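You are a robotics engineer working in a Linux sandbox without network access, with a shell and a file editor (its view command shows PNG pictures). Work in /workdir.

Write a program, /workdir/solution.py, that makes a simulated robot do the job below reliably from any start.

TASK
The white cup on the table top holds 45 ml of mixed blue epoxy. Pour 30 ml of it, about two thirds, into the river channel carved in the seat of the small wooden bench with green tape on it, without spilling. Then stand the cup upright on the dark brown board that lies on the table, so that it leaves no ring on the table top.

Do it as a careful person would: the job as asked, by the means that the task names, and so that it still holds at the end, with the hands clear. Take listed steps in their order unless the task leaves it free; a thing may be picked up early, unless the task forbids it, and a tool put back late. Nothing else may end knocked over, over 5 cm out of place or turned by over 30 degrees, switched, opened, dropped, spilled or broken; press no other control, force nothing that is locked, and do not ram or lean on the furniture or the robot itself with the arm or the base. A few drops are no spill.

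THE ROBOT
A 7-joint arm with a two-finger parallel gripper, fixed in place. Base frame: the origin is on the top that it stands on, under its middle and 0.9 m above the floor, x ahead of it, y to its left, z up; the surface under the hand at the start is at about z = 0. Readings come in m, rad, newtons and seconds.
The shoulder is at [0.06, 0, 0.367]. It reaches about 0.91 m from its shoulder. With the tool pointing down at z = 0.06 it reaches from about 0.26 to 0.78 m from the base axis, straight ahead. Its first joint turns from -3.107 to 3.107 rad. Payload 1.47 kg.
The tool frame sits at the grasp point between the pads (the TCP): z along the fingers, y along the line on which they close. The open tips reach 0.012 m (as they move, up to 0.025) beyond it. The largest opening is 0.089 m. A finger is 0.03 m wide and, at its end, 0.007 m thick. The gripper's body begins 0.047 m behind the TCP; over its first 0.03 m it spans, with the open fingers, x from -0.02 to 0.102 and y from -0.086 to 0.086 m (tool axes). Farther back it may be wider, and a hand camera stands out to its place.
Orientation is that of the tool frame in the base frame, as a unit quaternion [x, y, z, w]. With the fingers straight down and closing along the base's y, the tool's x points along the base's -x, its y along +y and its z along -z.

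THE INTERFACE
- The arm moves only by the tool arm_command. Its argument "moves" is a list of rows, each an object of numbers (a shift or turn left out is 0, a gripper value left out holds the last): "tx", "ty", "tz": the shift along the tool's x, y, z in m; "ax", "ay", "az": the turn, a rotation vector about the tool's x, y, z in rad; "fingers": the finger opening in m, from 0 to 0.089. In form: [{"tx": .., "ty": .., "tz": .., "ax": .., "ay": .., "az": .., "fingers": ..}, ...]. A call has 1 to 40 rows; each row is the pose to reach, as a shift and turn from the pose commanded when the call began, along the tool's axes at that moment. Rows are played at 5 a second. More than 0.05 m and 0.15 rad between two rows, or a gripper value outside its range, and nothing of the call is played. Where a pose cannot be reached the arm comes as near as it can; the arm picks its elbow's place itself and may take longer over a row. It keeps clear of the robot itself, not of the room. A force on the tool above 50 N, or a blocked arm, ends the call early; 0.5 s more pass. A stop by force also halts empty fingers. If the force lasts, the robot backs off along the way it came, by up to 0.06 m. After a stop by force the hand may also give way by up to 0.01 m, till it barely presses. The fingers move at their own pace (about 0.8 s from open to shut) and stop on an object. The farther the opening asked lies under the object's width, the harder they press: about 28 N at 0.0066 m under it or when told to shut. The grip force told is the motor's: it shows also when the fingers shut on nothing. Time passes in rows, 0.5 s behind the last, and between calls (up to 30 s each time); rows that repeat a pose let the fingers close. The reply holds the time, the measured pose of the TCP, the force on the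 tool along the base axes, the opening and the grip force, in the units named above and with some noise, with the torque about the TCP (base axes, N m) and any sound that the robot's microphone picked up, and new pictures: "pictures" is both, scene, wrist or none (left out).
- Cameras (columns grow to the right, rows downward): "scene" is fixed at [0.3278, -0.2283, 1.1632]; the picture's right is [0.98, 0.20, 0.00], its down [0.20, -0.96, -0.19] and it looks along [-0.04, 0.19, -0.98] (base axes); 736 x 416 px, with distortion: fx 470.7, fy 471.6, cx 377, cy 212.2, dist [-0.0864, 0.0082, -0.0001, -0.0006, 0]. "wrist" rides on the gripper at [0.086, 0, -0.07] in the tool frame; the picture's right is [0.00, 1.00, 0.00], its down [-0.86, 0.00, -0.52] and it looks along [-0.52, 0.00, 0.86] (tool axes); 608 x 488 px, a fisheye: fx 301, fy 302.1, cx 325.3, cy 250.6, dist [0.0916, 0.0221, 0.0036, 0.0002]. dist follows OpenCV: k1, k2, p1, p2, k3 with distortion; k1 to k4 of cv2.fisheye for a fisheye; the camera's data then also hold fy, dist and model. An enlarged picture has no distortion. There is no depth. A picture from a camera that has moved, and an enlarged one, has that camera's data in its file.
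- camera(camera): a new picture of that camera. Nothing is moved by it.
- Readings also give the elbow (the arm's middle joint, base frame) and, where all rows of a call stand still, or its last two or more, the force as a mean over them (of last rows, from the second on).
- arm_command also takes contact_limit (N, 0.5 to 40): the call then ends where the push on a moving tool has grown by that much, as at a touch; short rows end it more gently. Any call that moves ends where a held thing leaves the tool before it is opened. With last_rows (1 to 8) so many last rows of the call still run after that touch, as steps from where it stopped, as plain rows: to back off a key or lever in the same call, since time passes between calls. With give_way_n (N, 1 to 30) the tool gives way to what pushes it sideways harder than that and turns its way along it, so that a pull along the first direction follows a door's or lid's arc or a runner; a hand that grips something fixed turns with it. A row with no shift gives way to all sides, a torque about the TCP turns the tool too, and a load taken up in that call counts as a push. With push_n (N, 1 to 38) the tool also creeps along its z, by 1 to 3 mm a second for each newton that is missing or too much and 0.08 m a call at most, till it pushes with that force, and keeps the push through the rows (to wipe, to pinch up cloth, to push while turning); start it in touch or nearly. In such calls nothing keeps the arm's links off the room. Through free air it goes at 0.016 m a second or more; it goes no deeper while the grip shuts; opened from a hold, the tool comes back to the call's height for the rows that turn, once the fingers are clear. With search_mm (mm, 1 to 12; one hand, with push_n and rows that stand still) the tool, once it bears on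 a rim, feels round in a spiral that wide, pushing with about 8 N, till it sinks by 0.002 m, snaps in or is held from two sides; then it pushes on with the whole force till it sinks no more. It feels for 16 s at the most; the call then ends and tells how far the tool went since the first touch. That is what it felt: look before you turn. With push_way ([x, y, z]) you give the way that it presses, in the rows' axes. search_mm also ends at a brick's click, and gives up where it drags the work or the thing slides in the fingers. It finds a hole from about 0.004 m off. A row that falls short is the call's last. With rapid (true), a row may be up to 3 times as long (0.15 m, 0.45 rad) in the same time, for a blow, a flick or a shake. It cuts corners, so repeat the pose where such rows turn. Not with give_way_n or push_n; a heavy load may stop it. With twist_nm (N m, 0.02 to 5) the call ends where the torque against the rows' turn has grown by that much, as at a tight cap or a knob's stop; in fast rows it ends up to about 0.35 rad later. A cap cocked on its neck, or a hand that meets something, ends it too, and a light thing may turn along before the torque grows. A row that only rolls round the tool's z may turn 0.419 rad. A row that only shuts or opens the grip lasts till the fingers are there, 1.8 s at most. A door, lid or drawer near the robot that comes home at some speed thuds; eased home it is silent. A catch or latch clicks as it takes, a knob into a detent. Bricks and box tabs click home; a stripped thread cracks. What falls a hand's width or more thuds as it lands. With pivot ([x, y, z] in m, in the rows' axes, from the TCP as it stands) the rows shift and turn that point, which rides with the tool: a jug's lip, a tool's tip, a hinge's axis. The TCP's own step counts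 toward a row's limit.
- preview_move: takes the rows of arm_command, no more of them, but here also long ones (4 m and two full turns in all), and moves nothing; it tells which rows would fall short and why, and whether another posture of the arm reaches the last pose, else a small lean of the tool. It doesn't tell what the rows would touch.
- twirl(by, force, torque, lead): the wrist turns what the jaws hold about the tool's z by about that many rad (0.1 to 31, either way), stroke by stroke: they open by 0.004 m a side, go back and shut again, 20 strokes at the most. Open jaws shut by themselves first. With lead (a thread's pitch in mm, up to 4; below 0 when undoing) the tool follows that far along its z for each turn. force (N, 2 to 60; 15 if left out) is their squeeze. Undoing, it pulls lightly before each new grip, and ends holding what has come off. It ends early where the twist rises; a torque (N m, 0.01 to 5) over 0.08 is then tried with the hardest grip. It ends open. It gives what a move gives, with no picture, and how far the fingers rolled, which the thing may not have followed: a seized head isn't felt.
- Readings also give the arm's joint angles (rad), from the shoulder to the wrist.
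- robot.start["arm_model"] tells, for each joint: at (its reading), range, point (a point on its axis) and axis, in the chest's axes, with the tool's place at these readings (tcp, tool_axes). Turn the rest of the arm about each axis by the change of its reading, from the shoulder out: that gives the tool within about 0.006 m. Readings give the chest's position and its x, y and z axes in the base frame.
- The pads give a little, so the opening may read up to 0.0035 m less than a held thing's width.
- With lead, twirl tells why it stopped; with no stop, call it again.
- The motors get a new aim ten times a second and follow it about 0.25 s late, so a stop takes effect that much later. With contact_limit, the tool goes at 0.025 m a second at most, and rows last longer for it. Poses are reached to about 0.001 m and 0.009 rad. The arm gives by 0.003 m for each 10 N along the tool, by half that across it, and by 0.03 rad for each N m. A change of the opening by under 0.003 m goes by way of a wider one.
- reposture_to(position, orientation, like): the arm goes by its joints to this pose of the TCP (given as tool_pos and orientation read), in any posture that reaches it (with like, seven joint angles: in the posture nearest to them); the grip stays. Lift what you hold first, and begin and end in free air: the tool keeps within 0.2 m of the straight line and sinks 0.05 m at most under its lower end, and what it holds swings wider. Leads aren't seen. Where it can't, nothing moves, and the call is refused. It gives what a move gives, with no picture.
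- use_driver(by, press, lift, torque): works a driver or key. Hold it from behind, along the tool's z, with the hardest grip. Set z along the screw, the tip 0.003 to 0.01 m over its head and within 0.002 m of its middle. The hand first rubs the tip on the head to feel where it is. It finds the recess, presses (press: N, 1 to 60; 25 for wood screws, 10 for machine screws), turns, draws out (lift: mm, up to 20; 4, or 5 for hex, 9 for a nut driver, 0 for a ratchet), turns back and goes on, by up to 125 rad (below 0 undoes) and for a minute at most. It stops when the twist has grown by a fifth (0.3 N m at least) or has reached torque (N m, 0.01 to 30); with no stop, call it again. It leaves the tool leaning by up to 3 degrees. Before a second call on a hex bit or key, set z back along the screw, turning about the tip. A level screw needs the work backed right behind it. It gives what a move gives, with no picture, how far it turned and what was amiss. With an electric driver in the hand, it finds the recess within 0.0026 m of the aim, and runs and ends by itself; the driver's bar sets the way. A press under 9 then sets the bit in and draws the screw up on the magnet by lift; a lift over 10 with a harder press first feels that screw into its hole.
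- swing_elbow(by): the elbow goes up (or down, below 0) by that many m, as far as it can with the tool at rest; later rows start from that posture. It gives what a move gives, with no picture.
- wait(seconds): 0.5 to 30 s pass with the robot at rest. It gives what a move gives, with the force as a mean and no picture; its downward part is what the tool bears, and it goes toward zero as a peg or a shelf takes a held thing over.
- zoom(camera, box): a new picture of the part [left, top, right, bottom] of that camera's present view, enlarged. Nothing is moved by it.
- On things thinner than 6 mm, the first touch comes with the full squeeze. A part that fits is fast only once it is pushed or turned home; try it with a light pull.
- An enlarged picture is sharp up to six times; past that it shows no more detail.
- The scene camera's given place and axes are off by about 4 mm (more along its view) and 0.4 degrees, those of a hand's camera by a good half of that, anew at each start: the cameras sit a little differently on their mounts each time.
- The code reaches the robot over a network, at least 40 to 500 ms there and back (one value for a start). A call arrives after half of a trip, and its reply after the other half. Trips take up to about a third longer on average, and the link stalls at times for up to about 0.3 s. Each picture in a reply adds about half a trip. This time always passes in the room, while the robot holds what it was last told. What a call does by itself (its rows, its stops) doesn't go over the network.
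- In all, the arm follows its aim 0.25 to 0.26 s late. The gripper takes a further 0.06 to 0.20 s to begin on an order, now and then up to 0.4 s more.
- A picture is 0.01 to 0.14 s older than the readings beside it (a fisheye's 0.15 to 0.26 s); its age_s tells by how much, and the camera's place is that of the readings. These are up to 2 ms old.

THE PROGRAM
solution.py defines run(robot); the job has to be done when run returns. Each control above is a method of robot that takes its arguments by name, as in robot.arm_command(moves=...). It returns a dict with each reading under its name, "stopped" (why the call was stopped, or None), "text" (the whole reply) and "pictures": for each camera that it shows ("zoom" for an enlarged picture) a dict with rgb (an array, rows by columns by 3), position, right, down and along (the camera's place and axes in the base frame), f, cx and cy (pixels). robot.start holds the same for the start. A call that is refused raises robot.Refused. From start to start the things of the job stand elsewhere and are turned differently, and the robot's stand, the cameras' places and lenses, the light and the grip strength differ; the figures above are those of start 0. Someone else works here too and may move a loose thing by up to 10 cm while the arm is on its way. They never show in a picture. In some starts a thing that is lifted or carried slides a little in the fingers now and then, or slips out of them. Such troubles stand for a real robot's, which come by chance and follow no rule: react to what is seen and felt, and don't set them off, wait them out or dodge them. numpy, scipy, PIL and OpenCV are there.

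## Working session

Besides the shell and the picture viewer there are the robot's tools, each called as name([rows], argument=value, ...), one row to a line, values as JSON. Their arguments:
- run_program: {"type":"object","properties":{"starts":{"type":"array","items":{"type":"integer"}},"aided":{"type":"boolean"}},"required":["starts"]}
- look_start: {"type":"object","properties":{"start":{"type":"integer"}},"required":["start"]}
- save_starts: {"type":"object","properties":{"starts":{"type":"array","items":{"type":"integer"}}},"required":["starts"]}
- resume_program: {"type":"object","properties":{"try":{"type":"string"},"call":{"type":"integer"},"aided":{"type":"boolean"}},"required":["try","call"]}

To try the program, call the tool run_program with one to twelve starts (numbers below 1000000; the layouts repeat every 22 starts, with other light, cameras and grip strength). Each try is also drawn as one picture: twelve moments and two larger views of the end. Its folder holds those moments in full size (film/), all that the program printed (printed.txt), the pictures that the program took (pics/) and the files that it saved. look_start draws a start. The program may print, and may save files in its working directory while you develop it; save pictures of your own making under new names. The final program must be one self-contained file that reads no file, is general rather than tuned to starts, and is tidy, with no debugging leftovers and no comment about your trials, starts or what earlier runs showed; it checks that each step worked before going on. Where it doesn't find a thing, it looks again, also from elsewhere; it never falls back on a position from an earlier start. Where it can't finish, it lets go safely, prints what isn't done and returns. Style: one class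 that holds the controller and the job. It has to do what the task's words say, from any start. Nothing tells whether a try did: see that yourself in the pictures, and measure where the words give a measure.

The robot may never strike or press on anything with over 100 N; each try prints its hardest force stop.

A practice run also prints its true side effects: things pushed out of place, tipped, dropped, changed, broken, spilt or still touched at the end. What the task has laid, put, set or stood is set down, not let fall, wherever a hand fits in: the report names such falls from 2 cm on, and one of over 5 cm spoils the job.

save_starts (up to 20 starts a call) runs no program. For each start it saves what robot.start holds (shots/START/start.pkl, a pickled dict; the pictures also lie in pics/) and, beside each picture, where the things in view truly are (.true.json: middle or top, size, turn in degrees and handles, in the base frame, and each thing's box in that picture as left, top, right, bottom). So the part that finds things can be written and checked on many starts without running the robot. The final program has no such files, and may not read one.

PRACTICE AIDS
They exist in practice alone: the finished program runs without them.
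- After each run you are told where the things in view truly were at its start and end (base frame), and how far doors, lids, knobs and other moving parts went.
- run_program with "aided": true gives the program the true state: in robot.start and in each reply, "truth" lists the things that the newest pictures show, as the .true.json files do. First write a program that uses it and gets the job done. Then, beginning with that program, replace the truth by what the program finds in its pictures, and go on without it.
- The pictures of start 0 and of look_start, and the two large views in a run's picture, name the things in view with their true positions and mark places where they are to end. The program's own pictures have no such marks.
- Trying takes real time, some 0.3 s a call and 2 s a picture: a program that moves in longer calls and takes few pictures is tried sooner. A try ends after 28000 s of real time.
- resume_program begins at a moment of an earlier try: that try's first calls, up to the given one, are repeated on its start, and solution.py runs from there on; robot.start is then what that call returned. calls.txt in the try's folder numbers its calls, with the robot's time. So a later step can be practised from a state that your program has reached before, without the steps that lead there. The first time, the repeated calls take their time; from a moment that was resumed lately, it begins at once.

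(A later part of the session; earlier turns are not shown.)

```bash
cd /workdir; cat src/c_vision.py src/c_fine.py
```

```text
# ---------------------------------------------------------------- pictures
# A view is a camera's picture with "log" (its colours' logarithms) and "clear" (1 where the
# robot and what it holds do not block the sight).

def camera_axes(view):
    return np.array([view["right"], view["down"], view["along"]], float)


def focal(view):
    return np.array([view["f"], view.get("fy", view["f"])], float)


def project(view, points):
    """Pixels of base frame points."""
    seen = (points - view["position"]) @ camera_axes(view).T
    if view.get("model") == "fisheye":
        side = np.hypot(seen[..., 0], seen[..., 1]) + 1e-12
        angle = np.arctan2(side, seen[..., 2])
        bent = angle * np.polyval(np.r_[view["dist"][::-1], 1], angle ** 2)
        flat = seen[..., :2] * (bent / side)[..., None]
    else:
        flat = seen[..., :2] / np.maximum(seen[..., 2:], 1e-3)
        if view.get("dist") is not None:
            k1, k2, _, _, k3 = view["dist"]
            square = np.minimum((flat ** 2).sum(-1, keepdims=True), 2.0)
            flat = flat * np.polyval([k3, k2, k1, 1], square)
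    return flat * focal(view) + (view["cx"], view["cy"])


def rays(view, pixels):
    """Unit directions, in the base frame, of pixels."""
    flat = ((pixels - (view["cx"], view["cy"])) / focal(view)).reshape(-1, 1, 2)
    if view.get("model") == "fisheye":
        flat = cv2.fisheye.undistortPoints(flat, np.eye(3), np.array(view["dist"], float))
    elif view.get("dist") is not None:
        flat = cv2.undistortPoints(flat, np.eye(3), np.array(view["dist"], float))
    flat = flat.reshape(pixels.shape)
    ways = np.concatenate([flat, np.ones_like(flat[..., :1])], -1) @ camera_axes(view)
    return ways / np.linalg.norm(ways, axis=-1, keepdims=True)


def blocked(eye, ways, middles, radii):
    """Which lines of sight from the eye pass through one of the balls."""
    offsets = middles - eye
    distance = np.linalg.norm(offsets, axis=-1)
    outside = distance > radii + 0.012
    cone = np.sqrt(1 - (radii[outside] / distance[outside]) ** 2)
    return (ways @ (offsets[outside] / distance[outside, None]).T > cone).any(-1)


def make_view(picture, middles, radii):
    """A view of a picture, or of another view, in which these balls block the sight."""
    view = dict(picture, position=np.array(picture["position"], float))
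    height, width = picture["rgb"].shape[:2]
    pixels = np.stack(np.meshgrid(np.linspace(1.5, width - 2.5, width // 4),
                                  np.linspace(1.5, height - 2.5, height // 4)), -1)
    clear = ~blocked(view["position"], rays(view, pixels), middles, radii + 0.004)
    view["clear"] = cv2.resize(clear.astype(np.float32), (width, height)) * picture.get("clear", 1)
    view["clear"][picture["rgb"].max(-1) < 3] = 0
    view["log"] = np.log(picture["rgb"].astype(np.float32) + 8)
    return view


def sample(view, image, points):
    """An image of this view, read where the points (rows by columns by 3) show; 0 outside it."""
    pixels = project(view, points).astype(np.float32)
    return cv2.remap(image, pixels[..., 0], pixels[..., 1], cv2.INTER_LINEAR)


def visible(view, points):
    return sample(view, view["clear"], points) > 0.99


def blur(image, sigma):
    return cv2.GaussianBlur(image, (0, 0), sigma)


def ramp(value, low, high):
    return np.clip((value - low) / (high - low), 0, 1)


def box_round(view, points):
    """The part of the picture that shows these points, or None where they lie outside it."""
    pixels = project(view, points).reshape(-1, 2)
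    size = np.array(view["rgb"].shape[1::-1])
    low, high = np.maximum(pixels.min(0), 0), np.minimum(pixels.max(0), size - 1)
    return [int(v) for v in (*low, *high)] if (high - low).min() > 20 else None


def colours(view):
    """Lightness, warmth (red over blue) and yellowness, against the white of the table top."""
    log = blur(view["log"], 0.7)
    light, spread = log.mean(-1), np.ptp(log, axis=-1)
    plain = (view["clear"] > 0.99) & (spread < 0.22) & (log.max(-1) < np.log(258))
    plain |= not plain.any()
    white = np.median(log[plain & (light >= np.percentile(light[plain], 90) - 0.3)], 0)
    red, green, blue = np.moveaxis(log - white.astype(np.float32), -1, 0)
    return (red + green + blue) / 3, red - blue, green - blue


# ---------------------------------------------------------------- finding things on the table

def search_table(view, height, images, shapes, judge, yaws):
    """The best place for a flat shape at this height, and its score.

    `shapes` gives masks for points in the thing's frame. `judge` scores the images' means
    under them, and gets the share of the first mask that is in sight.
    """
    plane = on_thing((0.5, 0, 0), grid((0.75, 0.95), 0.007), height)
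    patch = grid((0.2, 0.2), 0.007)
    size = [fft.next_fast_len(n + len(patch), True) for n in plane.shape[:2]]
    middle = tuple(slice(len(patch) // 2, len(patch) // 2 + n) for n in plane.shape[:2])
    seen = visible(view, plane).astype(np.float32)
    layers = fft.rfft2([sample(view, blur(image.astype(np.float32), 1), plane) * seen
                        for image in images] + [seen], size)
    best = (-np.inf, None)
    for yaw in yaws:
        masks = np.array(shapes(on_thing((0, 0, -yaw), -patch, 0)[..., :2]), np.float32)
        masks = fft.rfft2(masks / masks.sum((1, 2), keepdims=True), size)

        def spread(layer, mask):
            return fft.irfft2(layers[layer] * masks[mask], size)[middle]

        shares = [spread(-1, mask) for mask in range(len(masks))]
        score = judge(lambda layer, mask: spread(layer, mask) / np.maximum(shares[mask], 0.05),
                      shares[0])
        cell = np.unravel_index(score.argmax(), score.shape)
        best = max(best, (float(score[cell]), np.r_[plane[cell][:2], yaw]), key=lambda b: b[0])
    return best


def beyond(local, half):
    return (abs(local) - half).max(-1)


def spot_bench(view):
    """The rough place of the bench: a pale wooden seat with the darker channel in it."""
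    light, warm, yellow = colours(view)
    wood = ramp(warm, 0.15, 0.26) * ramp(light, -0.95, -0.7) * ramp(yellow, 0.03, 0.1)

    def shapes(local):
        out, off = beyond(local, SEAT_HALF), channel_distance(local)
        inside = out < -0.004
        return (inside, (out > 0.004) & (out < 0.02), inside & (off < CHANNEL_HALF),
                inside & (off > CHANNEL_HALF + 0.003) & (off < CHANNEL_HALF + 0.02))

    def judge(mean, share):
        channel = np.clip(mean(1, 3) - mean(1, 2), -0.2, 0.2)
        return (mean(0, 0) - 0.5 * mean(0, 1) + 2 * channel) * ramp(share, 0.2, 0.6)

    score, place = search_table(view, SEAT_HEIGHT, (wood, np.clip(light, -0.9, 0.3)), shapes, judge,
                                np.arange(0, 360, 5) * DEG)
    return place if score > 1.1 else None


def spot_board(view):
    """The rough place of the board: a dark brown strip on the white table."""
    light, warm, yellow = colours(view)
    brown = ramp(warm, 0.15, 0.28) * ramp(-light, 0.4, 0.6) * ramp(yellow, -0.04, 0.03)
    table = ramp(light, -0.6, -0.35) * (1 - ramp(warm, 0.15, 0.3))

    def shapes(local):
        out = beyond(local, BOARD_HALF)
        return out < -0.003, (out > 0.006) & (out < 0.025)

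    def judge(mean, share):
        return (mean(0, 0) - mean(0, 1)) * ramp(mean(1, 1), 0.1, 0.4) * ramp(share, 0.2, 0.6)

    score, place = search_table(view, BOARD_HEIGHT, (brown, table), shapes, judge,
                                np.arange(0, 180, 3) * DEG)
    return place if score > 0.7 else None


def spot_cup(view, volume, base):
    """A score and the rough place of a cup's foot at this height: blue with white wall all round."""
    light, warm, _ = colours(view)
    level, radius = pool_of(volume)
    blue = (ramp(-warm, 0.25, 0.6) * view["clear"]).astype(np.float32)
    white = (ramp(light, -1.1, -0.7) * (1 - ramp(abs(warm), 0.15, 0.3))).astype(np.float32)
    _, _, stats, middles = cv2.connectedComponentsWithStats((blue > 0.5).astype(np.uint8))
    pool = np.vstack([ring(r * radius, level, 16) for r in (0.3, 0.6, 0.85)])
    wall = np.vstack([ring(radius + 0.008, level), ring(0.037, 0.08), ring(0.042, 0.09)])
    shifts = on_thing((0, 0, 0), grid((0.03, 0.03), 0.002), 0).reshape(-1, 1, 3)
    best = (0.45, None)
    for way in rays(view, middles)[1:][stats[1:, cv2.CC_STAT_AREA] > 25]:
        middle = view["position"] + way * (base + level - view["position"][2]) / min(way[2], -1e-3)
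        if np.hypot(*middle[:2]) > 1.1 or middle[0] < -0.2:
            continue
        feet = middle - level * UP + shifts
        to_eye = view["position"] - middle
        at_rim = pool + to_eye * (CUP_HEIGHT - level) / to_eye[2]
        open_pool = pool[np.hypot(at_rim[:, 0], at_rim[:, 1]) < RIM_RADIUS]
        if len(open_pool) < 12:
            continue
        on_pool = wall + to_eye * (level - wall[:, 2:]) / to_eye[2]
        open_wall = wall[np.hypot(on_pool[:, 0], on_pool[:, 1]) > radius + 0.004]
        whiteness = sample(view, white, feet + open_wall).mean(1)
        score = np.sqrt(sample(view, blue, feet + open_pool).mean(1)) * ramp(whiteness, 0.6, 1)
        best = max(best, (score.max(), feet[score.argmax(), 0]), key=lambda b: b[0])
    return best


def clutter_heights(view, board):
    """For each pixel, how tall the thing may be that shows there: wood lies low, tools do not."""
    light, warm, yellow = colours(view)
    wooden = (warm > 0.15) & (yellow > 0.3 * warm) & (light > -1)
    tall = ~wooden & ((light < -1) | (np.ptp([warm, yellow, 0 * warm], axis=0) > 0.3))
    heights = np.float32(0.055 * wooden + 0.11 * tall)
    if board is not None:
        edge = on_thing(board, outline(BOARD_HALF + 0.008)[0], BOARD_HEIGHT / 2)
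        cv2.fillPoly(heights, [project(view, edge)[np.argsort(np.arctan2(*in_thing(board, edge)))]
                               .clip(-1e4, 1e4).astype(np.int32)], 0)
    speck = max(round(0.009 * view["f"] / view["position"][2]), 1)
    return ndimage.grey_dilation(ndimage.grey_opening(heights, speck), 2 * speck)


# ---------------------------------------------------------------- fitting outlines

def best_mix(response, step, patterns, amounts):
    """The mix of patterns of offsets that collects most response across an outline.

    `response` has a row for each point of the outline and a column for each offset. Also gives
    each point's column for that mix. What the outline leaves open stays near zero.
    """
    mixes = np.stack(np.meshgrid(*amounts), -1).reshape(-1, len(amounts))
    middle, scores = response.shape[1] // 2, -100 * np.linalg.norm(mixes, axis=1)
    for row, pattern in zip(response, patterns / step):
        scores += row.take(np.rint(mixes @ pattern).astype(int) + middle, mode="clip")
    mix = mixes[scores.argmax()]
    return mix, np.clip(np.rint(patterns @ mix / step).astype(int) + middle, 0, 2 * middle)


def fit_outline(view, place, points, normals, heights, respond):
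    """Move a guessed place until an outline lies on its edges in the picture.

    Gives the place, and for each point of the outline whether it is in sight and on an edge.
    """
    step, lever = 0.0005, 0.15
    local = points[:, None] + normals[:, None] * steps(0.05, step)[:, None]
    rows = np.arange(len(points))
    for reach, cell in ((0.024, 0.002), (0.004, 0.0005)):
        across = on_thing(place, local, heights[:, None])
        seen = ndimage.minimum_filter1d(visible(view, across), 13)
        response = respond(sample(view, blur(view["log"], 0.6), across)) * seen
        turning = (points[:, 0] * normals[:, 1] - points[:, 1] * normals[:, 0]) / lever
        mix, columns = best_mix(ndimage.gaussian_filter1d(response, 0.7 * cell / step), step,
                                np.column_stack([normals, turning]),
                                (steps(reach, cell), steps(reach, cell), steps(0.7 * reach, cell)))
        place = np.r_[on_thing(place, mix[:2], 0)[:2], place[2] + mix[2] / lever]
    return place, seen[rows, columns], ndimage.maximum_filter1d(response, 7)[rows, columns] > 0.45


def sides(profiles, width):
    """The mean of so many samples on the inner side of each offset, and on its outer side."""
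    means = ndimage.uniform_filter1d(profiles, width, 1)
    return np.roll(means, width // 2 + 1, 1), np.roll(means, -(width // 2 + 1), 1)


def fit_bench(view, place, least):
    """The bench's place from the edges of its seat and channel; None unless so many points fit."""
    points, normals = outline(SEAT_HALF)
    count = len(points)
    line, run = along_channel(np.linspace(0.08, 0.92, 35))
    for side in (-1, 1):
        outward = heading(run + side * np.pi / 2)[:, :2]
        points, normals = np.vstack([points, line + CHANNEL_HALF * outward]), np.vstack([normals, outward])

    def respond(log):
        inner, outer = sides(log[:count], 5)
        change = np.linalg.norm(inner - outer, axis=-1)
        seat = change / (change + 0.12) * ramp(inner[..., 0] - inner[..., 2], 0.12, 0.22)
        inner, outer = sides(log[count:], 13)
        paler = (outer - inner).mean(-1).clip(0)
        return np.vstack([seat, paler / (paler + 0.1) * ramp(outer[..., 0] - outer[..., 2], 0.12, 0.22)])

    place, seen, found = fit_outline(view, place, points, normals, np.full(len(points), SEAT_HEIGHT), respond)
    seat, channel = (found[part].sum() / max(seen[part].sum(), least / 2)
                     for part in (slice(count), slice(count, None)))
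    return place if seat > 0.5 and channel > 0.7 and found.sum() >= least else None


def fit_board(view, place, least):
    """The board's place from its outline on the table or floor; None unless so many points fit."""
    points, normals = outline(BOARD_HALF)
    to_eye = rotate(about_z(-place[2]), view["position"] - on_thing(place, points, 0))
    heights = np.where((to_eye[:, :2] * normals).sum(1) > 0, 0.001, BOARD_HEIGHT)

    def respond(log):
        inner, outer = sides(log, 5)
        paler = (outer - inner)[..., 2].clip(0)
        inner, outer = sides(log[..., 0] - log[..., 2], 13)
        browner = (inner - outer).clip(0)
        return np.maximum(paler / (paler + 0.25), browner / (browner + 0.22)) * ramp(browner, 0.04, 0.14)

    place, seen, found = fit_outline(view, place, points, normals, heights, respond)
    return place if found.sum() >= max(0.65 * seen.sum(), least) else None


def camera_error(view, position, orientation):
    """A score, and how far the hand's camera is off its given place by the open fingers' outline."""
    points, normals = [], []
    for side in (-1, 1):
        corners = position + FINGER_EDGE * (1, side, 1) @ orientation.T
        for begin, end in zip(corners, corners[1:]):
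            points.append(np.linspace(begin, end, 11)[1:-1])
            normals.append(side * np.cross(points[-1] - view["position"], end - begin))
    points, normals = np.vstack(points), unit(np.vstack(normals))
    light, step, error = blur(view["log"], 0.7).max(-1), 0.0001, np.zeros(3)
    for reach, cell in ((0.012, 0.001), (0.0016, 0.0002)):
        across = (points - error)[:, None] + normals[:, None] * steps(0.018, step)[:, None]
        inner, outer = sides(sample(view, light, across), 9)
        paler = (outer - inner).clip(0)
        response = paler / (paler + 0.7) * (1 - ramp(inner, np.log(60), np.log(110)))
        mix, columns = best_mix(ndimage.gaussian_filter1d(response, 0.7 * cell / step), step,
                                -normals, [steps(reach, cell)] * 3)
        error = error + mix
    return response[np.arange(len(points)), columns].mean(), error @ orientation


def trace_ring(view, middle, attitude, radius, reach, slack, respond):
    """Lines of sight to a nearly round edge: within reach of a guessed middle, and slack of a radius."""
    angles = np.arange(120) * 3 * DEG
    ways = heading(angles) @ attitude.T
    patterns = np.stack([np.cos(angles), np.sin(angles), 1 + 0 * angles, np.cos(2 * angles)], 1)
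    step = 0.0001
    offsets = steps(min(reach + 1.5 * slack + 0.01, 0.9 * radius), step)
    for shift, cell, widen in ((reach, 0.0008, 3), (0.0012, 0.0003, 1)):
        across = middle + ways[:, None] * (radius + offsets)[:, None]
        response = respond(across)
        mix, columns = best_mix(ndimage.gaussian_filter1d(response, widen), step, patterns, (
            steps(shift, cell), steps(shift, cell), steps(slack, cell), steps(slack / 2, cell)))
        middle = middle + attitude[:, :2] @ mix[:2]
    near = np.where(abs(np.arange(len(offsets)) - columns[:, None]) <= 7, response, 0)
    rows = np.flatnonzero(near.max(1) > 0.4)
    return unit(across[rows, near[rows].argmax(1)] - view["position"])


def trace_pool(view, middle, attitude, radius, reach, slack):
    """Lines of sight to the edge of the epoxy, where blue gives way to the paler wall."""
    log = blur(view["log"], 0.7)

    def respond(across):
        red, _, blue = np.moveaxis(sample(view, log, across), -1, 0)
        rise = ndimage.gaussian_filter1d(ndimage.grey_opening(red, (1, 15)), 1.2, order=1).clip(0)
        blueness = ndimage.maximum_filter1d(blue - red, 13)
        return (rise / (rise + 0.05) * ramp(np.roll(blueness, 8, 1), 0.4, 0.6)
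                * (1 - ramp(np.roll(blueness, -11, 1), 0.5, 0.7)))

    return trace_ring(view, middle, attitude, radius, reach, slack, respond)


def trace_rim(view, middle, attitude, reach, slack):
    """Lines of sight to the rim's outer edge, known by the edges of the lip just inside it."""
    log = blur(view["log"], 0.8)

    def respond(across):
        slope = abs(ndimage.gaussian_filter1d(sample(view, log, across), 1.5, 1, order=1)).mean(-1)
        edges, columns = slope / (slope + 0.01), np.arange(across.shape[1])
        outward, sights = across[:, 1] - across[:, 0], across - view["position"]
        step = np.linalg.norm(outward[0])
        slant = (sights * outward[:, None] / step).sum(-1) / -(sights @ attitude[:, 2])
        return sum(weight * np.take_along_axis(
            edges, np.rint(columns - (inset + depth * slant) / step).astype(int).clip(0, columns[-1]), 1)
            for inset, depth, weight in RIM_EDGES)

    return trace_ring(view, middle, attitude, RIM_RADIUS, reach, slack, respond)


def trace_ridge(view, mouth, attitude):
    """Lines of sight to the ridge inside the cup: a pale line beside a dark one, in either order."""
    light, middle = blur(view["log"], 0.6).mean(-1), mouth - RIDGE_DEPTH * attitude[:, 2]
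    sights = middle + ring(RIDGE_RADIUS, 0, 120) @ attitude.T - view["position"]
    in_sight = through_mouth(view["position"], sights, mouth, attitude, 0.011)

    def respond(across):
        profiles = ndimage.gaussian_filter1d(sample(view, light, across), 0.7, 0, mode="wrap")
        crest = abs(ndimage.gaussian_filter1d(profiles, 6, order=3, truncate=5))
        return crest / (crest + 0.00005) * in_sight[:, None]

    return trace_ring(view, middle, attitude, RIDGE_RADIUS, 0.005, 0.002, respond)


def on_plane(eye, sights, point, normal):
    """Where lines of sight meet a plane, from that point of it."""
    return eye - point + sights * ((point - eye) @ normal / (sights @ normal))[:, None]


def settle(misfit, guess, scale, scatter):
    """The values that make most misfits small against the scatter, and which misfits then are."""
    for loss in ("soft_l1", "cauchy"):
        guess = least_squares(misfit, guess, loss=loss, f_scale=scatter, x_scale=scale, gtol=None).x
    return guess, abs(misfit(guess)) < 2.5 * scatter


def fit_circle(eye, sights, middle, radius, least):
    """The shift that lays a level circle on lines of sight; None unless so many of them fit."""
    def misfit(shift):
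        return off_circle(eye, sights, middle + np.r_[shift, 0], np.eye(3), radius, 0)

    if len(sights) < least:
        return None
    shift, close = settle(misfit, np.zeros(2), 0.001, 0.0008)
    return np.r_[shift, 0] if close.sum() >= least else None


def through_mouth(eye, sights, mouth, attitude, margin):
    """Which lines of sight pass into the cup, by this margin inside its rim."""
    return np.linalg.norm(on_plane(eye, sights, mouth, attitude[:, 2]), axis=1) < RIM_RADIUS - margin


def off_circle(eye, sights, middle, attitude, radius, oval):
    """How far lines of sight miss a circle round the cup, which is narrower along y by `oval`."""
    flat = on_plane(eye, sights, middle, attitude[:, 2]) @ attitude
    return np.hypot(flat[:, 0], flat[:, 1] / (1 - oval)) - radius


def fit_cup(view, foot, attitude, oval):
    """How many points of the rim fit, and the cup's foot and attitude near a guessed pose.

    The rim alone gives a first pose, from which the faint ridge can be told.
    """
    def misfit(x):
        turned = attitude @ turn(np.r_[x[3:], 0])
        inner = mouth + x[:3] - RIDGE_DEPTH * turned[:, 2]
        return np.r_[off_circle(eye, rim, mouth + x[:3], turned, RIM_RADIUS, oval),
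                     0.5 * off_circle(eye, ridge, inner, turned, RIDGE_RADIUS, oval)]

    eye, mouth, ridge = view["position"], foot + CUP_HEIGHT * attitude[:, 2], np.zeros((0, 3))
    for reach, slack, with_ridge in ((0.012, 0.007, False), (0.003, 0.003, False), (0.002, 0.003, True)):
        rim = trace_rim(view, mouth, attitude, reach, slack)
        if len(rim) < 40:
            return 0, foot, attitude
        if with_ridge:
            ridge = trace_ridge(view, mouth, attitude)
        x, close = settle(misfit, np.zeros(5), (0.001, 0.001, 0.001, 0.003, 0.003), 0.00025)
        if abs(x[3:]).max() > 0.35:
            return 0, foot, attitude
        mouth, attitude = mouth + x[:3], attitude @ turn(np.r_[x[3:], 0])
    return close[:len(rim)].sum(), mouth - CUP_HEIGHT * attitude[:, 2], attitude


def track_cup(view, foot, attitude, oval):
    """The cup's foot and attitude, where it was or slid toward the finger tips; None if unclear."""
    best = (65, None, None)
    for slide in ((0, 0, 0), (0.01, 0, -0.003), (0.018, 0, -0.009), (-0.008, 0, 0), (0, 0, -0.015),
                  (0, 0, -0.03)):
        best = max(best, fit_cup(view, foot + attitude @ slide, attitude, oval), key=lambda fit: fit[0])
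        if best[0] > 100:
            break
    return None if best[1] is None else best[1:]


def fit_pool(view, foot, attitude, oval, volume):
    """The content of the upright cup from the epoxy's seeming size, and how many points fit."""
    def misfit(x):
        level, radius = pool_of(x[2])
        return off_circle(view["position"], sights, foot + attitude @ np.r_[x[:2], level], attitude, radius, oval)

    level, radius = pool_of(volume)
    sights = trace_pool(view, foot + level * attitude[:, 2], attitude, radius, 0.008, 0.006)
    sights = sights[through_mouth(view["position"], sights, foot + CUP_HEIGHT * attitude[:, 2], attitude, 0.0045)]
    if len(sights) < 20:
        return volume, 0
    x, close = settle(misfit, np.r_[0, 0, volume], (0.001, 0.001, 3), 0.00015)
    return x[2], close.sum()
```

```bash
cd /workdir; cat src/d_class.py src/e_plan.py
```

```text
# ---------------------------------------------------------------- the controller and the job

class CupUnclear(RuntimeError):
    """The hand's camera could not measure the cup."""


class EpoxyJob:
    """Moves the arm, looks, plans and does the job.

    A step that fails raises RuntimeError and is tried again; a thing that can't be found from
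    anywhere raises LookupError and ends the job.
    """

    def __init__(self, robot):
        self.robot = robot
        self.arm = read_arm(robot.start)
        self.read(robot.start)
        self.cup = self.bench = self.board = None
        self.lost = {"cup", "bench", "board"}
        self.seen_full, self.seen_free = np.zeros((2, *ROOM_SHAPE), bool)
        self.clutter = np.ones(ROOM_SHAPE)
        self.wrist_fit, self.scene_shift = (0.2, np.zeros(3)), np.zeros(3)
        self.opening, self.hold = OPEN, None
        self.rejected = []
        self.volume = FULL_ML
        self.poured = self.on_board = False

    # ------------------------------------------------------------ moving

    def read(self, reply):
        self.reply = reply
        self.position = np.array(reply["tool_pos"], float)
        self.orientation = Rotation.from_quat(reply["orientation"]).as_matrix()
        self.joints = np.array(reply["joint angles"], float)

    def play(self, positions, orientations, **options):
        """One call that passes through these poses, a row for each."""
        shifts = (positions - self.position) @ self.orientation
        turns = Rotation.from_matrix(self.orientation.T @ orientations).as_rotvec()
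        rows = [dict(zip(("tx", "ty", "tz", "ax", "ay", "az"), map(float, row)))
                for row in np.hstack([shifts, turns])]
        self.read(self.robot.arm_command(moves=rows, **options))
        return self.reply["stopped"]

    def try_move(self, path, stride=0.035, swing=0.1, **options):
        """Follow a path with eased starts and stops. Gives the reason if it ends early."""
        positions = np.vstack([self.position, np.reshape(path[0], (-1, 3))])
        turns = Rotation.from_matrix(np.vstack([[self.orientation], np.reshape(path[1], (-1, 3, 3))]))
        lengths = np.maximum(np.linalg.norm(np.diff(positions, axis=0), axis=1) / stride,
                             (turns[:-1].inv() * turns[1:]).magnitude() / swing)
        run = np.r_[0, np.cumsum(lengths + 1e-6)]
        ends = np.linspace(0, run[-1], 1 + int(np.ceil(run[-1] / 36)))
        for begin, end in zip(ends, ends[1:]):
            count = int(np.ceil(end - begin)) + 3
            pace = np.minimum(np.minimum(np.arange(count), np.arange(count)[::-1]) + 1, 3)
            at = np.minimum(begin + (end - begin) * np.cumsum(pace) / pace.sum(), end)
            stopped = self.play(np.stack([np.interp(at, run, axis) for axis in positions.T], 1),
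                                Slerp(run, turns)(at).as_matrix(), **options)
            if stopped:
                return stopped
        if np.linalg.norm(self.position - positions[-1]) > 0.015:
            return "it fell short of its goal"
        return None

    def move(self, path, **options):
        """Follow a path to its end. It goes on after a stop for a cup that slid but is still held."""
        positions, orientations = np.reshape(path[0], (-1, 3)), np.reshape(path[1], (-1, 3, 3))
        for _ in range(4):
            stopped = self.try_move((positions, orientations), **options)
            self.check_grip()
            if not stopped:
                return
            if "left the tool" not in stopped:
                break
            reached = (np.linalg.norm(positions - self.position, axis=1)
                       + 0.1 * np.linalg.norm(orientations - self.orientation, axis=(1, 2))).argmin()
            positions, orientations = positions[reached:], orientations[reached:]
        raise RuntimeError(f"the arm stopped: {stopped}")

    def pause(self, seconds):
        self.read(self.robot.wait(seconds=seconds))

    def grip(self, opening):
        """Set the fingers, and see that they have come to rest."""
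        self.opening = opening
        self.read(self.robot.arm_command(moves=[{"fingers": opening}] * 5))
        for _ in range(5):
            gap = self.reply["finger_gap"]
            self.pause(0.5)
            if abs(self.reply["finger_gap"] - gap) < 0.00015:
                return

    def gripping(self):
        """Whether the fingers press on something. A low reading is checked, as it may be noise."""
        for _ in range(3):
            if self.reply["grip_force"] > NO_FORCE:
                return True
            self.pause(0.5)
        return False

    def check_grip(self):
        """Make sure that the cup is still in the hand: by feel or, if the grip is slack, by sight."""
        if self.hold is None or self.gripping():
            return
        before = self.hold[0]
        with suppress(CupUnclear):
            self.gauge_cup()
            if np.linalg.norm(self.hold[0] - before) < 0.025:
                return
        self.hold = None
        raise RuntimeError("the cup is not in the fingers")

    def cup_pose(self):
        """Foot and attitude of the cup in the hand."""
        attitude = self.orientation @ self.hold[1].T
        return self.position - attitude @ self.hold[0], attitude

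    def carrying(self):
        """Foot and facing of the upright cup in the hand."""
        foot, attitude = self.cup_pose()
        return foot, np.arctan2(-attitude[0, 1], attitude[1, 1])

    def hand(self):
        return HAND if self.hold is None else hand_with_cup(self.hold)

    # ------------------------------------------------------------ looking

    def look(self, camera, box=None):
        """A view from this camera, or an enlarged part of it."""
        if box is None:
            picture = self.robot.camera(camera=camera)["pictures"][camera]
        else:
            picture = self.robot.zoom(camera=camera, box=box)["pictures"]["zoom"]
        hand = HAND if self.hold is None else hand_with_cup(self.hold, CUP_OUTLINE)
        middles, radii = body_balls(self.arm, self.joints[None], hand)
        view = make_view(picture, middles[0], radii)
        if camera == "scene":
            view["position"] += self.scene_shift
        else:
            if box is None and self.hold is None and self.opening == OPEN:
                self.wrist_fit = max(self.wrist_fit, camera_error(view, self.position, self.orientation),
                                     key=lambda fit: fit[0])
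            view["position"] += self.orientation @ self.wrist_fit[1]
        return view

    def look_closer(self, view, points):
        box = box_round(view, points)
        if box is None:
            raise RuntimeError("the cup is out of the hand camera's sight")
        return self.look("wrist", box)

    def support(self, point):
        """The height of what lies under a point: the seat, the board or the table top."""
        for place, half, top in ((self.bench, SEAT_HALF, SEAT_HEIGHT), (self.board, BOARD_HALF, BOARD_HEIGHT)):
            if place is not None and box_distance(point, place, half, 1) < 0:
                return top
        return 0.0

    def find(self, name, view):
        """The place of the bench, the board or the standing cup in a view, or None."""
        if name == "cup":
            spots = [spot_cup(view, self.volume, base) for base in (0.0, BOARD_HEIGHT, SEAT_HEIGHT)]
            spots = [(score, foot) for score, foot in spots
                     if foot is not None and abs(foot[2] - self.support(foot)) < 0.001]
            return max(spots, key=lambda spot: spot[0], default=(0, None))[1]
        spot, fit = (spot_bench, fit_bench) if name == "bench" else (spot_board, fit_board)
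        for guess in (spot(view), getattr(self, name)):
            place = None if guess is None else fit(view, guess, 70)
            if place is not None:
                return place
        return None

    def look_round(self, *names):
        """Bring these things' places and the clutter up to date, as far as they show from here."""
        views = [self.look("scene"), self.look("wrist")]
        for name in sorted(names):
            place, near = (self.find(name, view) for view in views)
            if place is None or name == "cup" and near is not None:
                place = near
            elif name == "board" and near is not None and np.linalg.norm((near - place)[:2]) < 0.03:
                # The hand's camera is the truer one, so the scene camera's place is drawn toward it.
                shift = 0.6 * (near - place) * (1, 1, 0)
                place, self.scene_shift = place + shift, self.scene_shift + shift
            if place is not None:
                setattr(self, name, place)
                self.lost.discard(name)
        self.map_clutter(views)

    def map_clutter(self, views):
        """A cell counts as full where it seemed so in some view, and no view saw through it."""
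        cells = ROOM_CORNER + ROOM_CELL * np.moveaxis(np.indices(ROOM_SHAPE), 0, -1)
        flat = cells.reshape(ROOM_SHAPE[0], -1, 3)
        for view in views:
            seen = visible(view, flat).reshape(ROOM_SHAPE)
            heights = sample(view, clutter_heights(view, self.board), flat).reshape(ROOM_SHAPE)
            self.seen_full |= seen & (heights > cells[..., 2])
            self.seen_free |= seen & (heights <= cells[..., 2])
        if self.hold is None and self.cup is not None:
            self.seen_free |= post_distance(cells, self.cup, RIM_RADIUS + 0.005, 0, 1) < 0
        full = self.seen_full & ~self.seen_free
        if full.any():
            self.clutter = ndimage.distance_transform_edt(~full) * ROOM_CELL

    def survey(self, *names):
        """Look for these things, and swing the arm round to look again while any is missing."""
        self.look_round(*names)
        shoulder = self.arm["points"][0] * (1, 1, 0)
        for bearing in (0.8, 0.0, -0.8, -1.5, 1.5):
            missing = self.lost.intersection(names)
            if not missing:
                return
            turns = about_z(np.linspace(0, bearing - np.arctan2(*(self.position - shoulder)[1::-1]), 12))
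            path = (shoulder + turns @ (self.position - shoulder))[None], (turns @ self.orientation)[None]
            if np.isfinite(self.follow(self.joints, path, self.hand())[1][0]):
                self.move(path)
                self.look_round(*missing)
        if self.lost.intersection(names):
            raise LookupError("found no " + " and no ".join(sorted(self.lost.intersection(names))))

    def centre_cup(self):
        """The standing cup's place, from the edge of its epoxy or, if that is hidden, from its rim."""
        view = self.look("wrist")
        foot = self.find("cup", view)
        if foot is not None:
            level, radius = pool_of(self.volume)
            close = self.look_closer(view, foot + ring(radius + 0.015, level))
            sights = trace_pool(close, foot + level * UP, np.eye(3), radius, 0.012, 0.001)
            shift = fit_circle(close["position"], sights, foot + level * UP, radius, 40)
        if foot is None or shift is None:
            foot = self.cup
            sights = trace_rim(view, foot + CUP_HEIGHT * UP, np.eye(3), 0.012, 0.003)
            shift = fit_circle(view["position"], sights, foot + CUP_HEIGHT * UP, RIM_RADIUS, 60)
        if shift is None:
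            raise RuntimeError("the cup does not show where it stood")
        return foot + shift

    def oval(self):
        return 0 if self.opening == OPEN else np.interp(self.reply["grip_force"], GRIP_FORCES, OVALS)

    def gauge_cup(self):
        """Measure how the cup sits in the hand. Gives the view."""
        for _ in range(2):
            view = self.look("wrist")
            pose = track_cup(view, *self.cup_pose(), self.oval())
            if pose is not None:
                foot, attitude = pose
                self.hold = (self.position - foot) @ attitude, attitude.T @ self.orientation
                return view
        raise CupUnclear("the cup does not show clearly between the fingers")

    def look_past_cup(self):
        """A view from the hand, which also brings the hold up to date if the cup shows clearly."""
        try:
            return self.gauge_cup()
        except CupUnclear:
            return self.look("wrist")

    def recheck(self, name, view):
        """The bench's or the board's place anew, from what shows of it round the cup and the hand.

        The place stays where too little is in sight to tell.
        """
        fit, half, height, least = {"bench": (fit_bench, SEAT_HALF, SEAT_HEIGHT, 36),
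                                    "board": (fit_board, BOARD_HALF, BOARD_HEIGHT, 14)}[name]
        edge, hidden = on_thing(getattr(self, name), outline(half)[0][None], height), True
        for camera, least in (("wrist", least), ("scene", 1.8 * least)):
            view = view if camera == "wrist" else self.look(camera)
            if self.hold is None:
                view = make_view(view, self.cup + CUP_OUTLINE[:, :3], CUP_OUTLINE[:, 3])
            place = fit(view, getattr(self, name), least)
            if place is not None:
                setattr(self, name, place)
                return
            hidden &= visible(view, edge).sum() < 2 * least
        if not hidden:
            self.lost.add(name)
            raise RuntimeError(f"the {name} does not show under the cup")

    # ------------------------------------------------------------ planning

    def posture_cost(self, joints, hand, cup_place=None):
        """How tight these postures are against limits and things; infinite where they touch."""
        middles, radii = body_balls(self.arm, joints, hand)
        owner = np.r_[self.arm["owner"], np.full(len(hand), 6)]
        moving, link, far = owner > 0, (owner > 0) & (owner < 6), (owner > 3)

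        def gap(distance, part):
            return (distance(middles[:, part]) - radii[part]).min(1)

        def apart(first, second):
            offsets = middles[:, first, None] - middles[:, None, second]
            return (np.linalg.norm(offsets, axis=-1) - radii[first, None] - radii[second]).min((1, 2))

        def things(points):
            distance = np.full(points.shape[:-1], 1.0)
            if self.bench is not None:
                distance = box_distance(points, self.bench, SEAT_HALF + 0.003, SEAT_HEIGHT + 0.003)
            return distance

        def stand(points):
            return np.minimum.reduce([box_distance(points, *PLATE),
                                      post_distance(points, MAST, 0.03, 0, 0.8),
                                      post_distance(points, MAST, 0.08, 0.78, 0.95)])

        def clutter(points):
            cells = np.moveaxis((points - ROOM_CORNER) / ROOM_CELL, -1, 0)
            return ndimage.map_coordinates(self.clutter, cells, order=1, mode="nearest")

        links, table = gap(things, link), gap(lambda p: p[..., 2] - BOARD_HEIGHT, link)
        if cup_place is not None:
            links = np.minimum(links, gap(
                lambda p: post_distance(p, cup_place, RIM_RADIUS, 0, cup_place[2] + CUP_HEIGHT + 0.01), link))
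        fingers = gap(things, owner == 6)
        bare = (owner == 6) & (np.arange(len(owner)) < len(self.arm["owner"]) + len(HAND))
        itself = np.minimum.reduce([gap(stand, moving), apart(far, owner < 2),
                                    apart(bare, (owner > 1) & (owner < 5))])
        limit = np.minimum(joints - self.arm["limits"][:, 0], self.arm["limits"][:, 1] - joints).min(1)
        bend = joints[:, 3] - STRAIGHT_ELBOW
        loose = gap(clutter, link | bare)
        leeway = np.minimum.reduce([(np.minimum(links, table) - 0.012) / 0.01, (fingers - 0.008) / 0.005,
                                    itself / 0.008, (limit - 0.04) / 0.12, (bend - 0.08) / 0.08])
        cost = (4 * shortfall(links, 0.07) + 0.3 * shortfall(links, 0.17) + 2 * shortfall(fingers, 0.035)
                + 2 * shortfall(itself, 0.04) + 1.5 * shortfall(limit, 0.35) + shortfall(bend, 0.6)
                + shortfall(loose, 0.03) + 2 * shortfall(table, 0.045) + 2 * shortfall(leeway, 1))
        return np.where(leeway > 0, cost, np.inf)

    def follow(self, joints, path, hand, cup_place=None):
        """Play candidate paths on the arm's model. Gives the last postures and each path's cost."""
        count, steps = path[0].shape[:2]
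        joints = np.array(np.broadcast_to(joints, (count, 7)))
        worst, travel = np.zeros(count), np.zeros(count)
        for step in range(steps):
            alive = np.flatnonzero(np.isfinite(worst))
            if not len(alive):
                break
            moved = joints[alive]
            for _ in range(4):
                motion, error = step_toward(self.arm, moved, path[0][alive, step], path[1][alive, step])
                moved = moved + motion
            stride = abs(moved - joints[alive]).max(1)
            cost = self.posture_cost(moved, hand, cup_place) + 4 * np.maximum(stride - 0.35, 0)
            worst[alive] = np.maximum(worst[alive], np.where(error < 0.002, cost, np.inf))
            travel[alive] += stride
            joints[alive] = moved
        return joints, worst + 0.05 * travel

    def grasp_options(self):
        """Ways to take the cup, the best for each pitch first, with the postures that they need."""
        shoulder = self.arm["points"][0]
        foot = self.cup
        bearing = np.arctan2(*(foot - shoulder)[1::-1])
        seeds = np.array([(bearing - swing / 2, 0.5, swing, 1.8, roll, flex, 0)
                          for swing in (-1, 0, 1)
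                          for roll, flex in ((0, -0.3), (-1.6, 0.9), (1.6, 0.9), (-1.3, -0.8),
                                             (1.3, -0.8), (0, 1.5))])
        facing = np.repeat(bearing + np.arange(-180, 180, 15) * DEG, len(seeds))
        feet = np.tile(foot, (len(facing), 1))
        options = []
        for pitch in PITCHES:
            hold = hold_at(pitch)
            leave = leave_path(hold, feet, facing)
            joints = np.tile(seeds, (len(facing) // len(seeds), 1))
            for _ in range(40):
                motion, error = step_toward(self.arm, joints, leave[0][:, 0], leave[1][:, 0], 1e-3)
                joints = wrap(joints + motion)
            good = np.flatnonzero(error < 0.001)
            above, going = self.follow(joints[good], (leave[0][good], leave[1][good]), HAND, foot)
            lift = lift_path(hold, feet[good], facing[good], np.linspace(foot[2] + 0.02, CARRY_HEIGHT, 6))
            lifted, lifting = self.follow(joints[good], lift, hand_with_cup(hold))
            coming = np.max([self.posture_cost(self.joints + share * (above - self.joints), HAND, foot)
                             for share in np.linspace(0.15, 0.85, 6)], 0)
            costs = (going + 0.5 * lifting + 8 * (pitch - PITCHES[0]) + 0.2 * np.minimum(coming, 10)
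                     + 0.01 * abs(above - self.joints).sum(1)
                     + 3 * sum(abs(above - posture).max(1) < 0.4 for posture in self.rejected))
            options += [{"cost": cost, "pitch": pitch, "facing": face, "above": a, "lifted": b}
                        for cost, face, a, b in zip(costs, facing[good], above, lifted)
                        if np.isfinite(cost)]
        distinct = []
        for option in sorted(options, key=lambda option: option["cost"]):
            peers = [other for other in distinct if other["pitch"] == option["pitch"]]
            if all(abs(option["lifted"] - other["lifted"]).max() > 0.35 for other in peers):
                distinct.append({**option, "rank": len(peers)})
        return sorted(distinct, key=lambda option: option["rank"])

    def pour_options(self, joints, hold, foot, facing, coarse=False):
        """Ways to pour from this carrying pose, best first."""
        shares = (0.2, 0.35, 0.52, 0.7) if coarse else (0.14, 0.2, 0.28, 0.36, 0.44, 0.52, 0.62, 0.72, 0.8)
        share, way, side = (a.ravel() for a in np.meshgrid(
            shares, np.arange(0, 360, 20 if coarse else 10) * DEG, (-POUR_SIDE, POUR_SIDE)))
        local, run = along_channel(share)
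        target = on_thing(self.bench, local, SEAT_HEIGHT)
        way = way + self.bench[2] + run
        tilt = tilt_path(hold, target, way, way - side, np.linspace(0, LAST_TILT, 8))
        wrists = tilt[0] - WRIST_LENGTH * tilt[1][..., 2] - self.arm["points"][0]
        near = np.flatnonzero(np.linalg.norm(wrists, axis=-1).max(1) < WRIST_REACH)
        share, way, side, run, target = (a[near] for a in (share, way, side, run, target))
        over = target - RIM_RADIUS * heading(way) + (CARRY_HEIGHT - SEAT_HEIGHT) * UP
        hand = hand_with_cup(hold)
        carry = carry_path(hold, self.arm["points"][0], foot, facing, over, way - side)
        upright, carrying = self.follow(joints, carry, hand)
        good = np.flatnonzero(np.isfinite(carrying))
        costs = np.full(len(near), np.inf)
        costs[good] = carrying[good] + self.follow(
            upright[good], (tilt[0][near[good]], tilt[1][near[good]]), hand)[1]
        costs += 3 * (share - 0.48) ** 2 + 0.25 * np.sin(way - self.bench[2] - run) ** 2
        return [{"cost": costs[i], "share": share[i], "way": way[i], "facing": way[i] - side[i],
                 "foot": over[i], "upright": upright[i]}
                for i in np.argsort(costs)[:12] if np.isfinite(costs[i])]

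    def standing_costs(self, joints, hold, foot, facing, spots, to_facings):
        """The cost of carrying the cup to each spot, standing it there and leaving it."""
        over, lean = spots * (1, 1, 0) + CARRY_HEIGHT * UP, lean_for(hold)
        steep = tool_for(hold, 0, turn(lean))
        down = join(carry_path(hold, self.arm["points"][0], foot, facing, over, to_facings, lean),
                    lift_path(steep, spots, to_facings, np.linspace(CARRY_HEIGHT, spots[0, 2] - 0.004, 7)))
        standing, costs = self.follow(joints, down, hand_with_cup(hold))
        good = np.flatnonzero(np.isfinite(costs))
        costs[good] += 0.5 * self.follow(
            standing[good], leave_path(steep, spots[good], to_facings[good]), HAND)[1]
        return costs

    def place_options(self, joints, hold, foot, facing, coarse=False):
        """Ways to stand the cup on the board from this carrying pose, best first."""
        along, to_facing = (a.ravel() for a in np.meshgrid(
            np.linspace(-0.14, 0.14, 5 if coarse else 15), np.arange(0, 360, 15) * DEG))
        spots = on_thing(self.board, np.stack([along, 0 * along], -1), BOARD_HEIGHT)
        over = spots + (CARRY_HEIGHT - BOARD_HEIGHT) * UP
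        costs = (self.standing_costs(joints, hold, foot, facing, spots, to_facing)
                 + 30 * along ** 2 + 0.3 * np.cos(to_facing - self.board[2]) ** 2)
        return [{"cost": costs[i], "facing": to_facing[i], "foot": over[i]}
                for i in np.argsort(costs)[:12] if np.isfinite(costs[i])]

    def plan_grasps(self):
        """Grasps from which the pour and the setting down can follow, best first."""
        plans = []
        for grasp in self.grasp_options()[:30]:
            best = min((plan["total"] for plan in plans), default=np.inf)
            if grasp["rank"] >= 2 and best < 2.5 or grasp["rank"] >= 4 and plans:
                break
            hold, lifted = hold_at(grasp["pitch"]), np.r_[self.cup[:2], CARRY_HEIGHT]
            if self.poured:
                pours = [{"cost": 0, "upright": grasp["lifted"], "foot": lifted, "facing": grasp["facing"]}]
            else:
                pours = self.pour_options(grasp["lifted"], hold, lifted, grasp["facing"], coarse=True)
            for pour in pours[:2]:
                places = self.place_options(pour["upright"], hold, pour["foot"], pour["facing"], coarse=True)
                if places:
                    plans.append({**grasp, "total": grasp["cost"] + pour["cost"] + places[0]["cost"],
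                                  "pour": pour, "place": places[0]})
                    break
        return sorted(plans, key=lambda plan: plan["total"])
```

```bash
cd /workdir; cat src/f_job.py
```

```text
    # ------------------------------------------------------------ taking the cup

    def go_above_cup(self):
        """Bring the open hand above the cup in a posture that suits the whole job; gives the plan."""
        for plan in self.plan_grasps():
            positions, orientations = leave_path(hold_at(plan["pitch"]), self.cup[None],
                                                 np.array([plan["facing"]]))
            try:
                self.read(self.robot.reposture_to(
                    position=positions[0, -1].tolist(), like=plan["above"].tolist(),
                    orientation=Rotation.from_matrix(orientations[0, -1]).as_quat().tolist()))
            except self.robot.Refused:
                continue
            if not self.reply["stopped"] and abs(self.joints - plan["above"]).max() < 0.5:
                return plan
        raise RuntimeError("found no way to take the cup")

    def take_cup(self):
        self.lost.add("cup")
        self.survey("cup", "bench", "board")
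        plan = self.go_above_cup()
        hold, facing = hold_at(plan["pitch"]), np.array([plan["facing"]])
        planned = self.cup
        self.look_round("cup", "bench", "board")
        path = backward(leave_path(hold, self.cup[None], facing))
        if np.linalg.norm(self.cup - planned) > 0.04:
            raise RuntimeError("the cup is not where it was")
        if self.follow(self.joints, path, HAND, self.cup)[1][0] > plan["cost"] + 0.8:
            self.rejected.append(plan["above"])
            raise RuntimeError("the way down to the cup is too tight")
        self.move((path[0][0, :-4], path[1][0, :-4]))

        planned, self.cup = self.cup, self.centre_cup()
        if np.linalg.norm(self.cup - planned) > 0.025:
            raise RuntimeError("the cup has been moved")
        path = backward(leave_path(hold, self.cup[None], facing))
        self.move((path[0][0, -4:], path[1][0, -4:]), stride=0.005, contact_limit=4)
        self.close_on_cup(hold, facing[0])

        self.move(self.foot_over(self.cup, 0.02), stride=0.006)
        self.move(self.foot_over(self.cup, CARRY_HEIGHT - self.cup[2]), stride=0.03)

    def close_on_cup(self, hold, facing):
        """With the open fingers round the cup: set them true, and grip it lightly."""
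        self.hold = hold
        try:
            self.gauge_cup()
            self.cup = np.r_[self.cup_pose()[0][:2], self.cup[2]]
        finally:
            self.hold = None
        self.move(tool_for(hold, self.cup, about_z(facing)), stride=0.003)
        self.grip(SHUT)
        self.hold, self.on_board = hold, False
        self.check_grip()

    def foot_over(self, spot, height):
        """The pose that brings the cup's foot to this height over a spot, with the hand unturned."""
        return self.position + spot + height * UP - self.cup_pose()[0], self.orientation

    # ------------------------------------------------------------ pouring

    def excess(self):
        return self.volume - (FULL_ML - POUR_ML)

    def carry(self, foot, facing, lean=(0, 0, 0)):
        self.move(carry_path(self.hold, self.arm["points"][0], *self.carrying(),
                             foot[None], np.array([facing]), lean), stride=0.03)

    def go_over_bench(self):
        """Carry the cup to where it can be tipped over the channel; gives that way to pour."""
        self.gauge_cup()
        self.survey("bench")
        options = self.pour_options(self.joints, self.hold, *self.carrying())
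        if not options:
            self.stand_cup()
            raise RuntimeError("the channel is out of reach with this grip")
        option = next((option for option in options[:4] if self.place_options(
            option["upright"], self.hold, option["foot"], option["facing"], coarse=True)), options[0])
        planned = self.bench
        self.carry(option["foot"], option["facing"])
        self.look_round("bench")
        if np.linalg.norm(self.bench[:2] - planned[:2]) > 0.025:
            raise RuntimeError("the bench has been moved")
        return option

    def measure_content(self):
        """Hold the cup truly upright and read what is in it, if enough of the epoxy shows."""
        for _ in range(3):
            self.pause(2)
            view = self.gauge_cup()
            foot, attitude = self.cup_pose()
            if attitude[2, 2] > np.cos(1.5 * DEG):
                close = self.look_closer(view, foot + ring(0.04, pool_of(self.volume)[0]))
                reading, count = fit_pool(close, foot, attitude, self.oval(), self.volume)
                if count >= 50:
                    # The tilt tells as much as the reading, unless the two are far apart.
                    self.volume = reading - np.clip((reading - self.volume) / 2, -2.5, 2.5)
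                return
            self.move(tool_for(self.hold, foot, about_z(self.carrying()[1])), swing=0.05)

    def tilt(self, option, start, end, swing):
        """Tip the cup from one tilt to another, with its lip over the channel all the way."""
        target = on_thing(self.bench, along_channel(option["share"])[0], SEAT_HEIGHT)
        self.move(tilt_path(self.hold, target[None], np.array([option["way"]]),
                            np.array([option["facing"]]), np.linspace(start, end, 8)[1:]),
                  stride=0.02, swing=swing)

    def pour_once(self, option, deepest):
        """Tip the cup by stages, minding the channel and how the cup sits, and stand it up again."""
        self.gauge_cup()
        self.tilt(option, 0, AIM_TILT, 0.08)
        self.recheck("bench", self.look_past_cup())
        tilt, onset = AIM_TILT, tilt_for(self.volume) - 4 * DEG
        for goal, swing, dwell in ((onset, 0.05, 0.5), (deepest - 2 * DEG, 0.005, 1), (deepest, 0.005, DWELL)):
            before, self.volume = self.volume, min(self.volume, left_at(goal))
            self.tilt(option, tilt, goal, swing)
            self.pause(dwell)
            self.look_past_cup()
            tilt, self.volume = goal, min(before, left_at(np.arccos(self.cup_pose()[1][2, 2])))
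        self.tilt(option, tilt, DRIP_TILT, 0.05)
        self.pause(1.5)
        self.tilt(option, DRIP_TILT, 0, 0.08)

    def pour(self):
        """Pour to the tilt that leaves a third in the cup, measure, and pour again if need be."""
        option = self.go_over_bench()
        if self.volume < FULL_ML:
            self.measure_content()
        deepest = tilt_for(FULL_ML - POUR_ML + SHORT_ML)
        for _ in range(4):
            if self.excess() < TOLERANCE_ML:
                self.poured = True
                return
            self.pour_once(option, deepest)
            expected = self.volume
            self.measure_content()
            # Where more is left than the tilt should leave, the next pour goes that much deeper.
            lag = tilt_for(expected) - tilt_for(self.volume)
            deepest = min(deepest + np.clip(0.7 * lag, 0, 2 * DEG), LAST_TILT)
        raise RuntimeError("the pour did not come to its measure")

    # ------------------------------------------------------------ setting the cup down

    def stand_cup(self):
        """Stand the cup on the board, let go, and see that it stands there."""
        self.survey("board")
        options = self.place_options(self.joints, self.hold, *self.carrying())
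        if not options:
            self.carry_back()
            raise RuntimeError("found no way to the board")
        over, planned = options[0]["foot"], self.board
        self.carry(over, options[0]["facing"], lean_for(self.hold))
        self.look_round("board")
        if np.linalg.norm(self.board[:2] - planned[:2]) > 0.025:
            raise RuntimeError("the board has been moved")
        for height in (0.045, 0.02):
            self.move(self.foot_over(along_board(self.board, over), height), stride=0.03)
            self.recheck("board", self.look_past_cup())
        self.set_down(along_board(self.board, over))
        self.move((self.position + 0.1 * UP, self.orientation))
        self.cup = self.centre_cup()
        self.recheck("board", self.look("wrist"))
        self.withdraw()
        if box_distance(self.cup, self.board, BOARD_HALF, 1) > 0.004 - FOOT_RADIUS:
            raise RuntimeError("the cup is not wholly on the board")
        self.on_board = True

    def set_down(self, spot):
        """Lower the cup until the spot stops it, open, and draw the fingers back."""
        self.move(self.foot_over(spot, 0.012), stride=0.005)
        for _ in range(4):
            self.try_move(self.foot_over(spot, -0.006), stride=0.0015, contact_limit=1)
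            before = self.hold
            self.look_past_cup()
            foot, attitude = self.cup_pose()
            gap = foot[2] - FOOT_RADIUS * np.hypot(*attitude[:2, 2]) - spot[2]
            if gap < 0.0035 and (gap > -0.0035 or self.hold is before):
                self.cup, self.hold = np.r_[foot[:2], spot[2]], None
                self.grip(OPEN)
                self.move((self.position - STANDOFF * self.orientation[:, 2], self.orientation), stride=0.01)
                return
            self.check_grip()
        raise RuntimeError("the cup found no footing")

    def carry_back(self):
        """Carry the cup to above the place where it was taken from."""
        facings = np.arange(0, 360, 15) * DEG
        costs = self.standing_costs(self.joints, self.hold, *self.carrying(),
                                    np.tile(self.cup, (len(facings), 1)), facings)
        if not np.isfinite(costs.min()):
            raise RuntimeError("found no way back with the cup")
        self.carry(np.r_[self.cup[:2], CARRY_HEIGHT], facings[costs.argmin()], lean_for(self.hold))

    def put_back(self):
        """Stand the cup where it was taken from."""
        self.carry_back()
        self.move(self.foot_over(self.cup, 0.04), stride=0.03)
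        self.look_past_cup()
        self.set_down(self.cup)
        self.withdraw()

    def withdraw(self):
        rise = max(CLEAR_HEIGHT - self.position[2], 0)
        self.try_move((self.position + rise * UP, self.orientation))

    # ------------------------------------------------------------ the whole job

    def attempt(self, step):
        """Do a step, and recover if it fails. Gives the trouble, or None."""
        try:
            step()
            return None
        except (RuntimeError, LookupError, self.robot.Refused) as trouble:
            print(f"Trouble: {trouble}.")
            for remedy in (self.right_cup, self.clear_hand):
                with suppress(RuntimeError, self.robot.Refused):
                    remedy()
            return trouble

    def right_cup(self):
        """Bring a held cup upright at the carrying height."""
        if self.hold is not None:
            foot, attitude = self.cup_pose()
            mouth = foot + CUP_HEIGHT * attitude[:, 2]
            self.move(tool_for(self.hold, np.r_[mouth[:2], CARRY_HEIGHT], about_z(self.carrying()[1])),
                      stride=0.02, swing=0.06)
            self.pause(1)

    def clear_hand(self):
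        """Open an empty hand and draw it back and up."""
        if self.hold is None:
            self.grip(OPEN)
            if self.position[2] < CLEAR_HEIGHT - 0.01 and self.orientation[2, 2] < 0:
                self.try_move((self.position - STANDOFF * self.orientation[:, 2], self.orientation), stride=0.01)
            self.withdraw()

    def finish(self):
        """Do what is left of the job."""
        if self.hold is None:
            self.take_cup()
        if not self.poured:
            self.pour()
        self.stand_cup()

    def run(self):
        troubles = []
        while len(troubles) < 10:
            trouble = self.attempt(self.finish)
            troubles.append(str(trouble))
            if trouble is None or isinstance(trouble, LookupError) or troubles.count(str(trouble)) > 3:
                break
            if troubles.count(str(trouble)) == 2 + self.poured and self.hold is not None:
                # The next attempt then begins with a fresh grip.
                self.attempt(self.put_back if self.poured else self.stand_cup)
        for step in (self.stand_cup, self.put_back, self.put_back):
            if self.hold is not None:
                self.attempt(step)
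        gone = FULL_ML - self.volume
        print(f"Poured about {gone:.0f} ml into the channel." if self.poured and abs(gone - POUR_ML) < 5 else
              f"Not done: {POUR_ML:.0f} ml were to be poured; about {gone:.0f} ml have left the cup.")
        print("The cup stands on the board." if self.on_board else "Not done: the cup is not on the board.")


def run(robot):
    EpoxyJob(robot).run()
```

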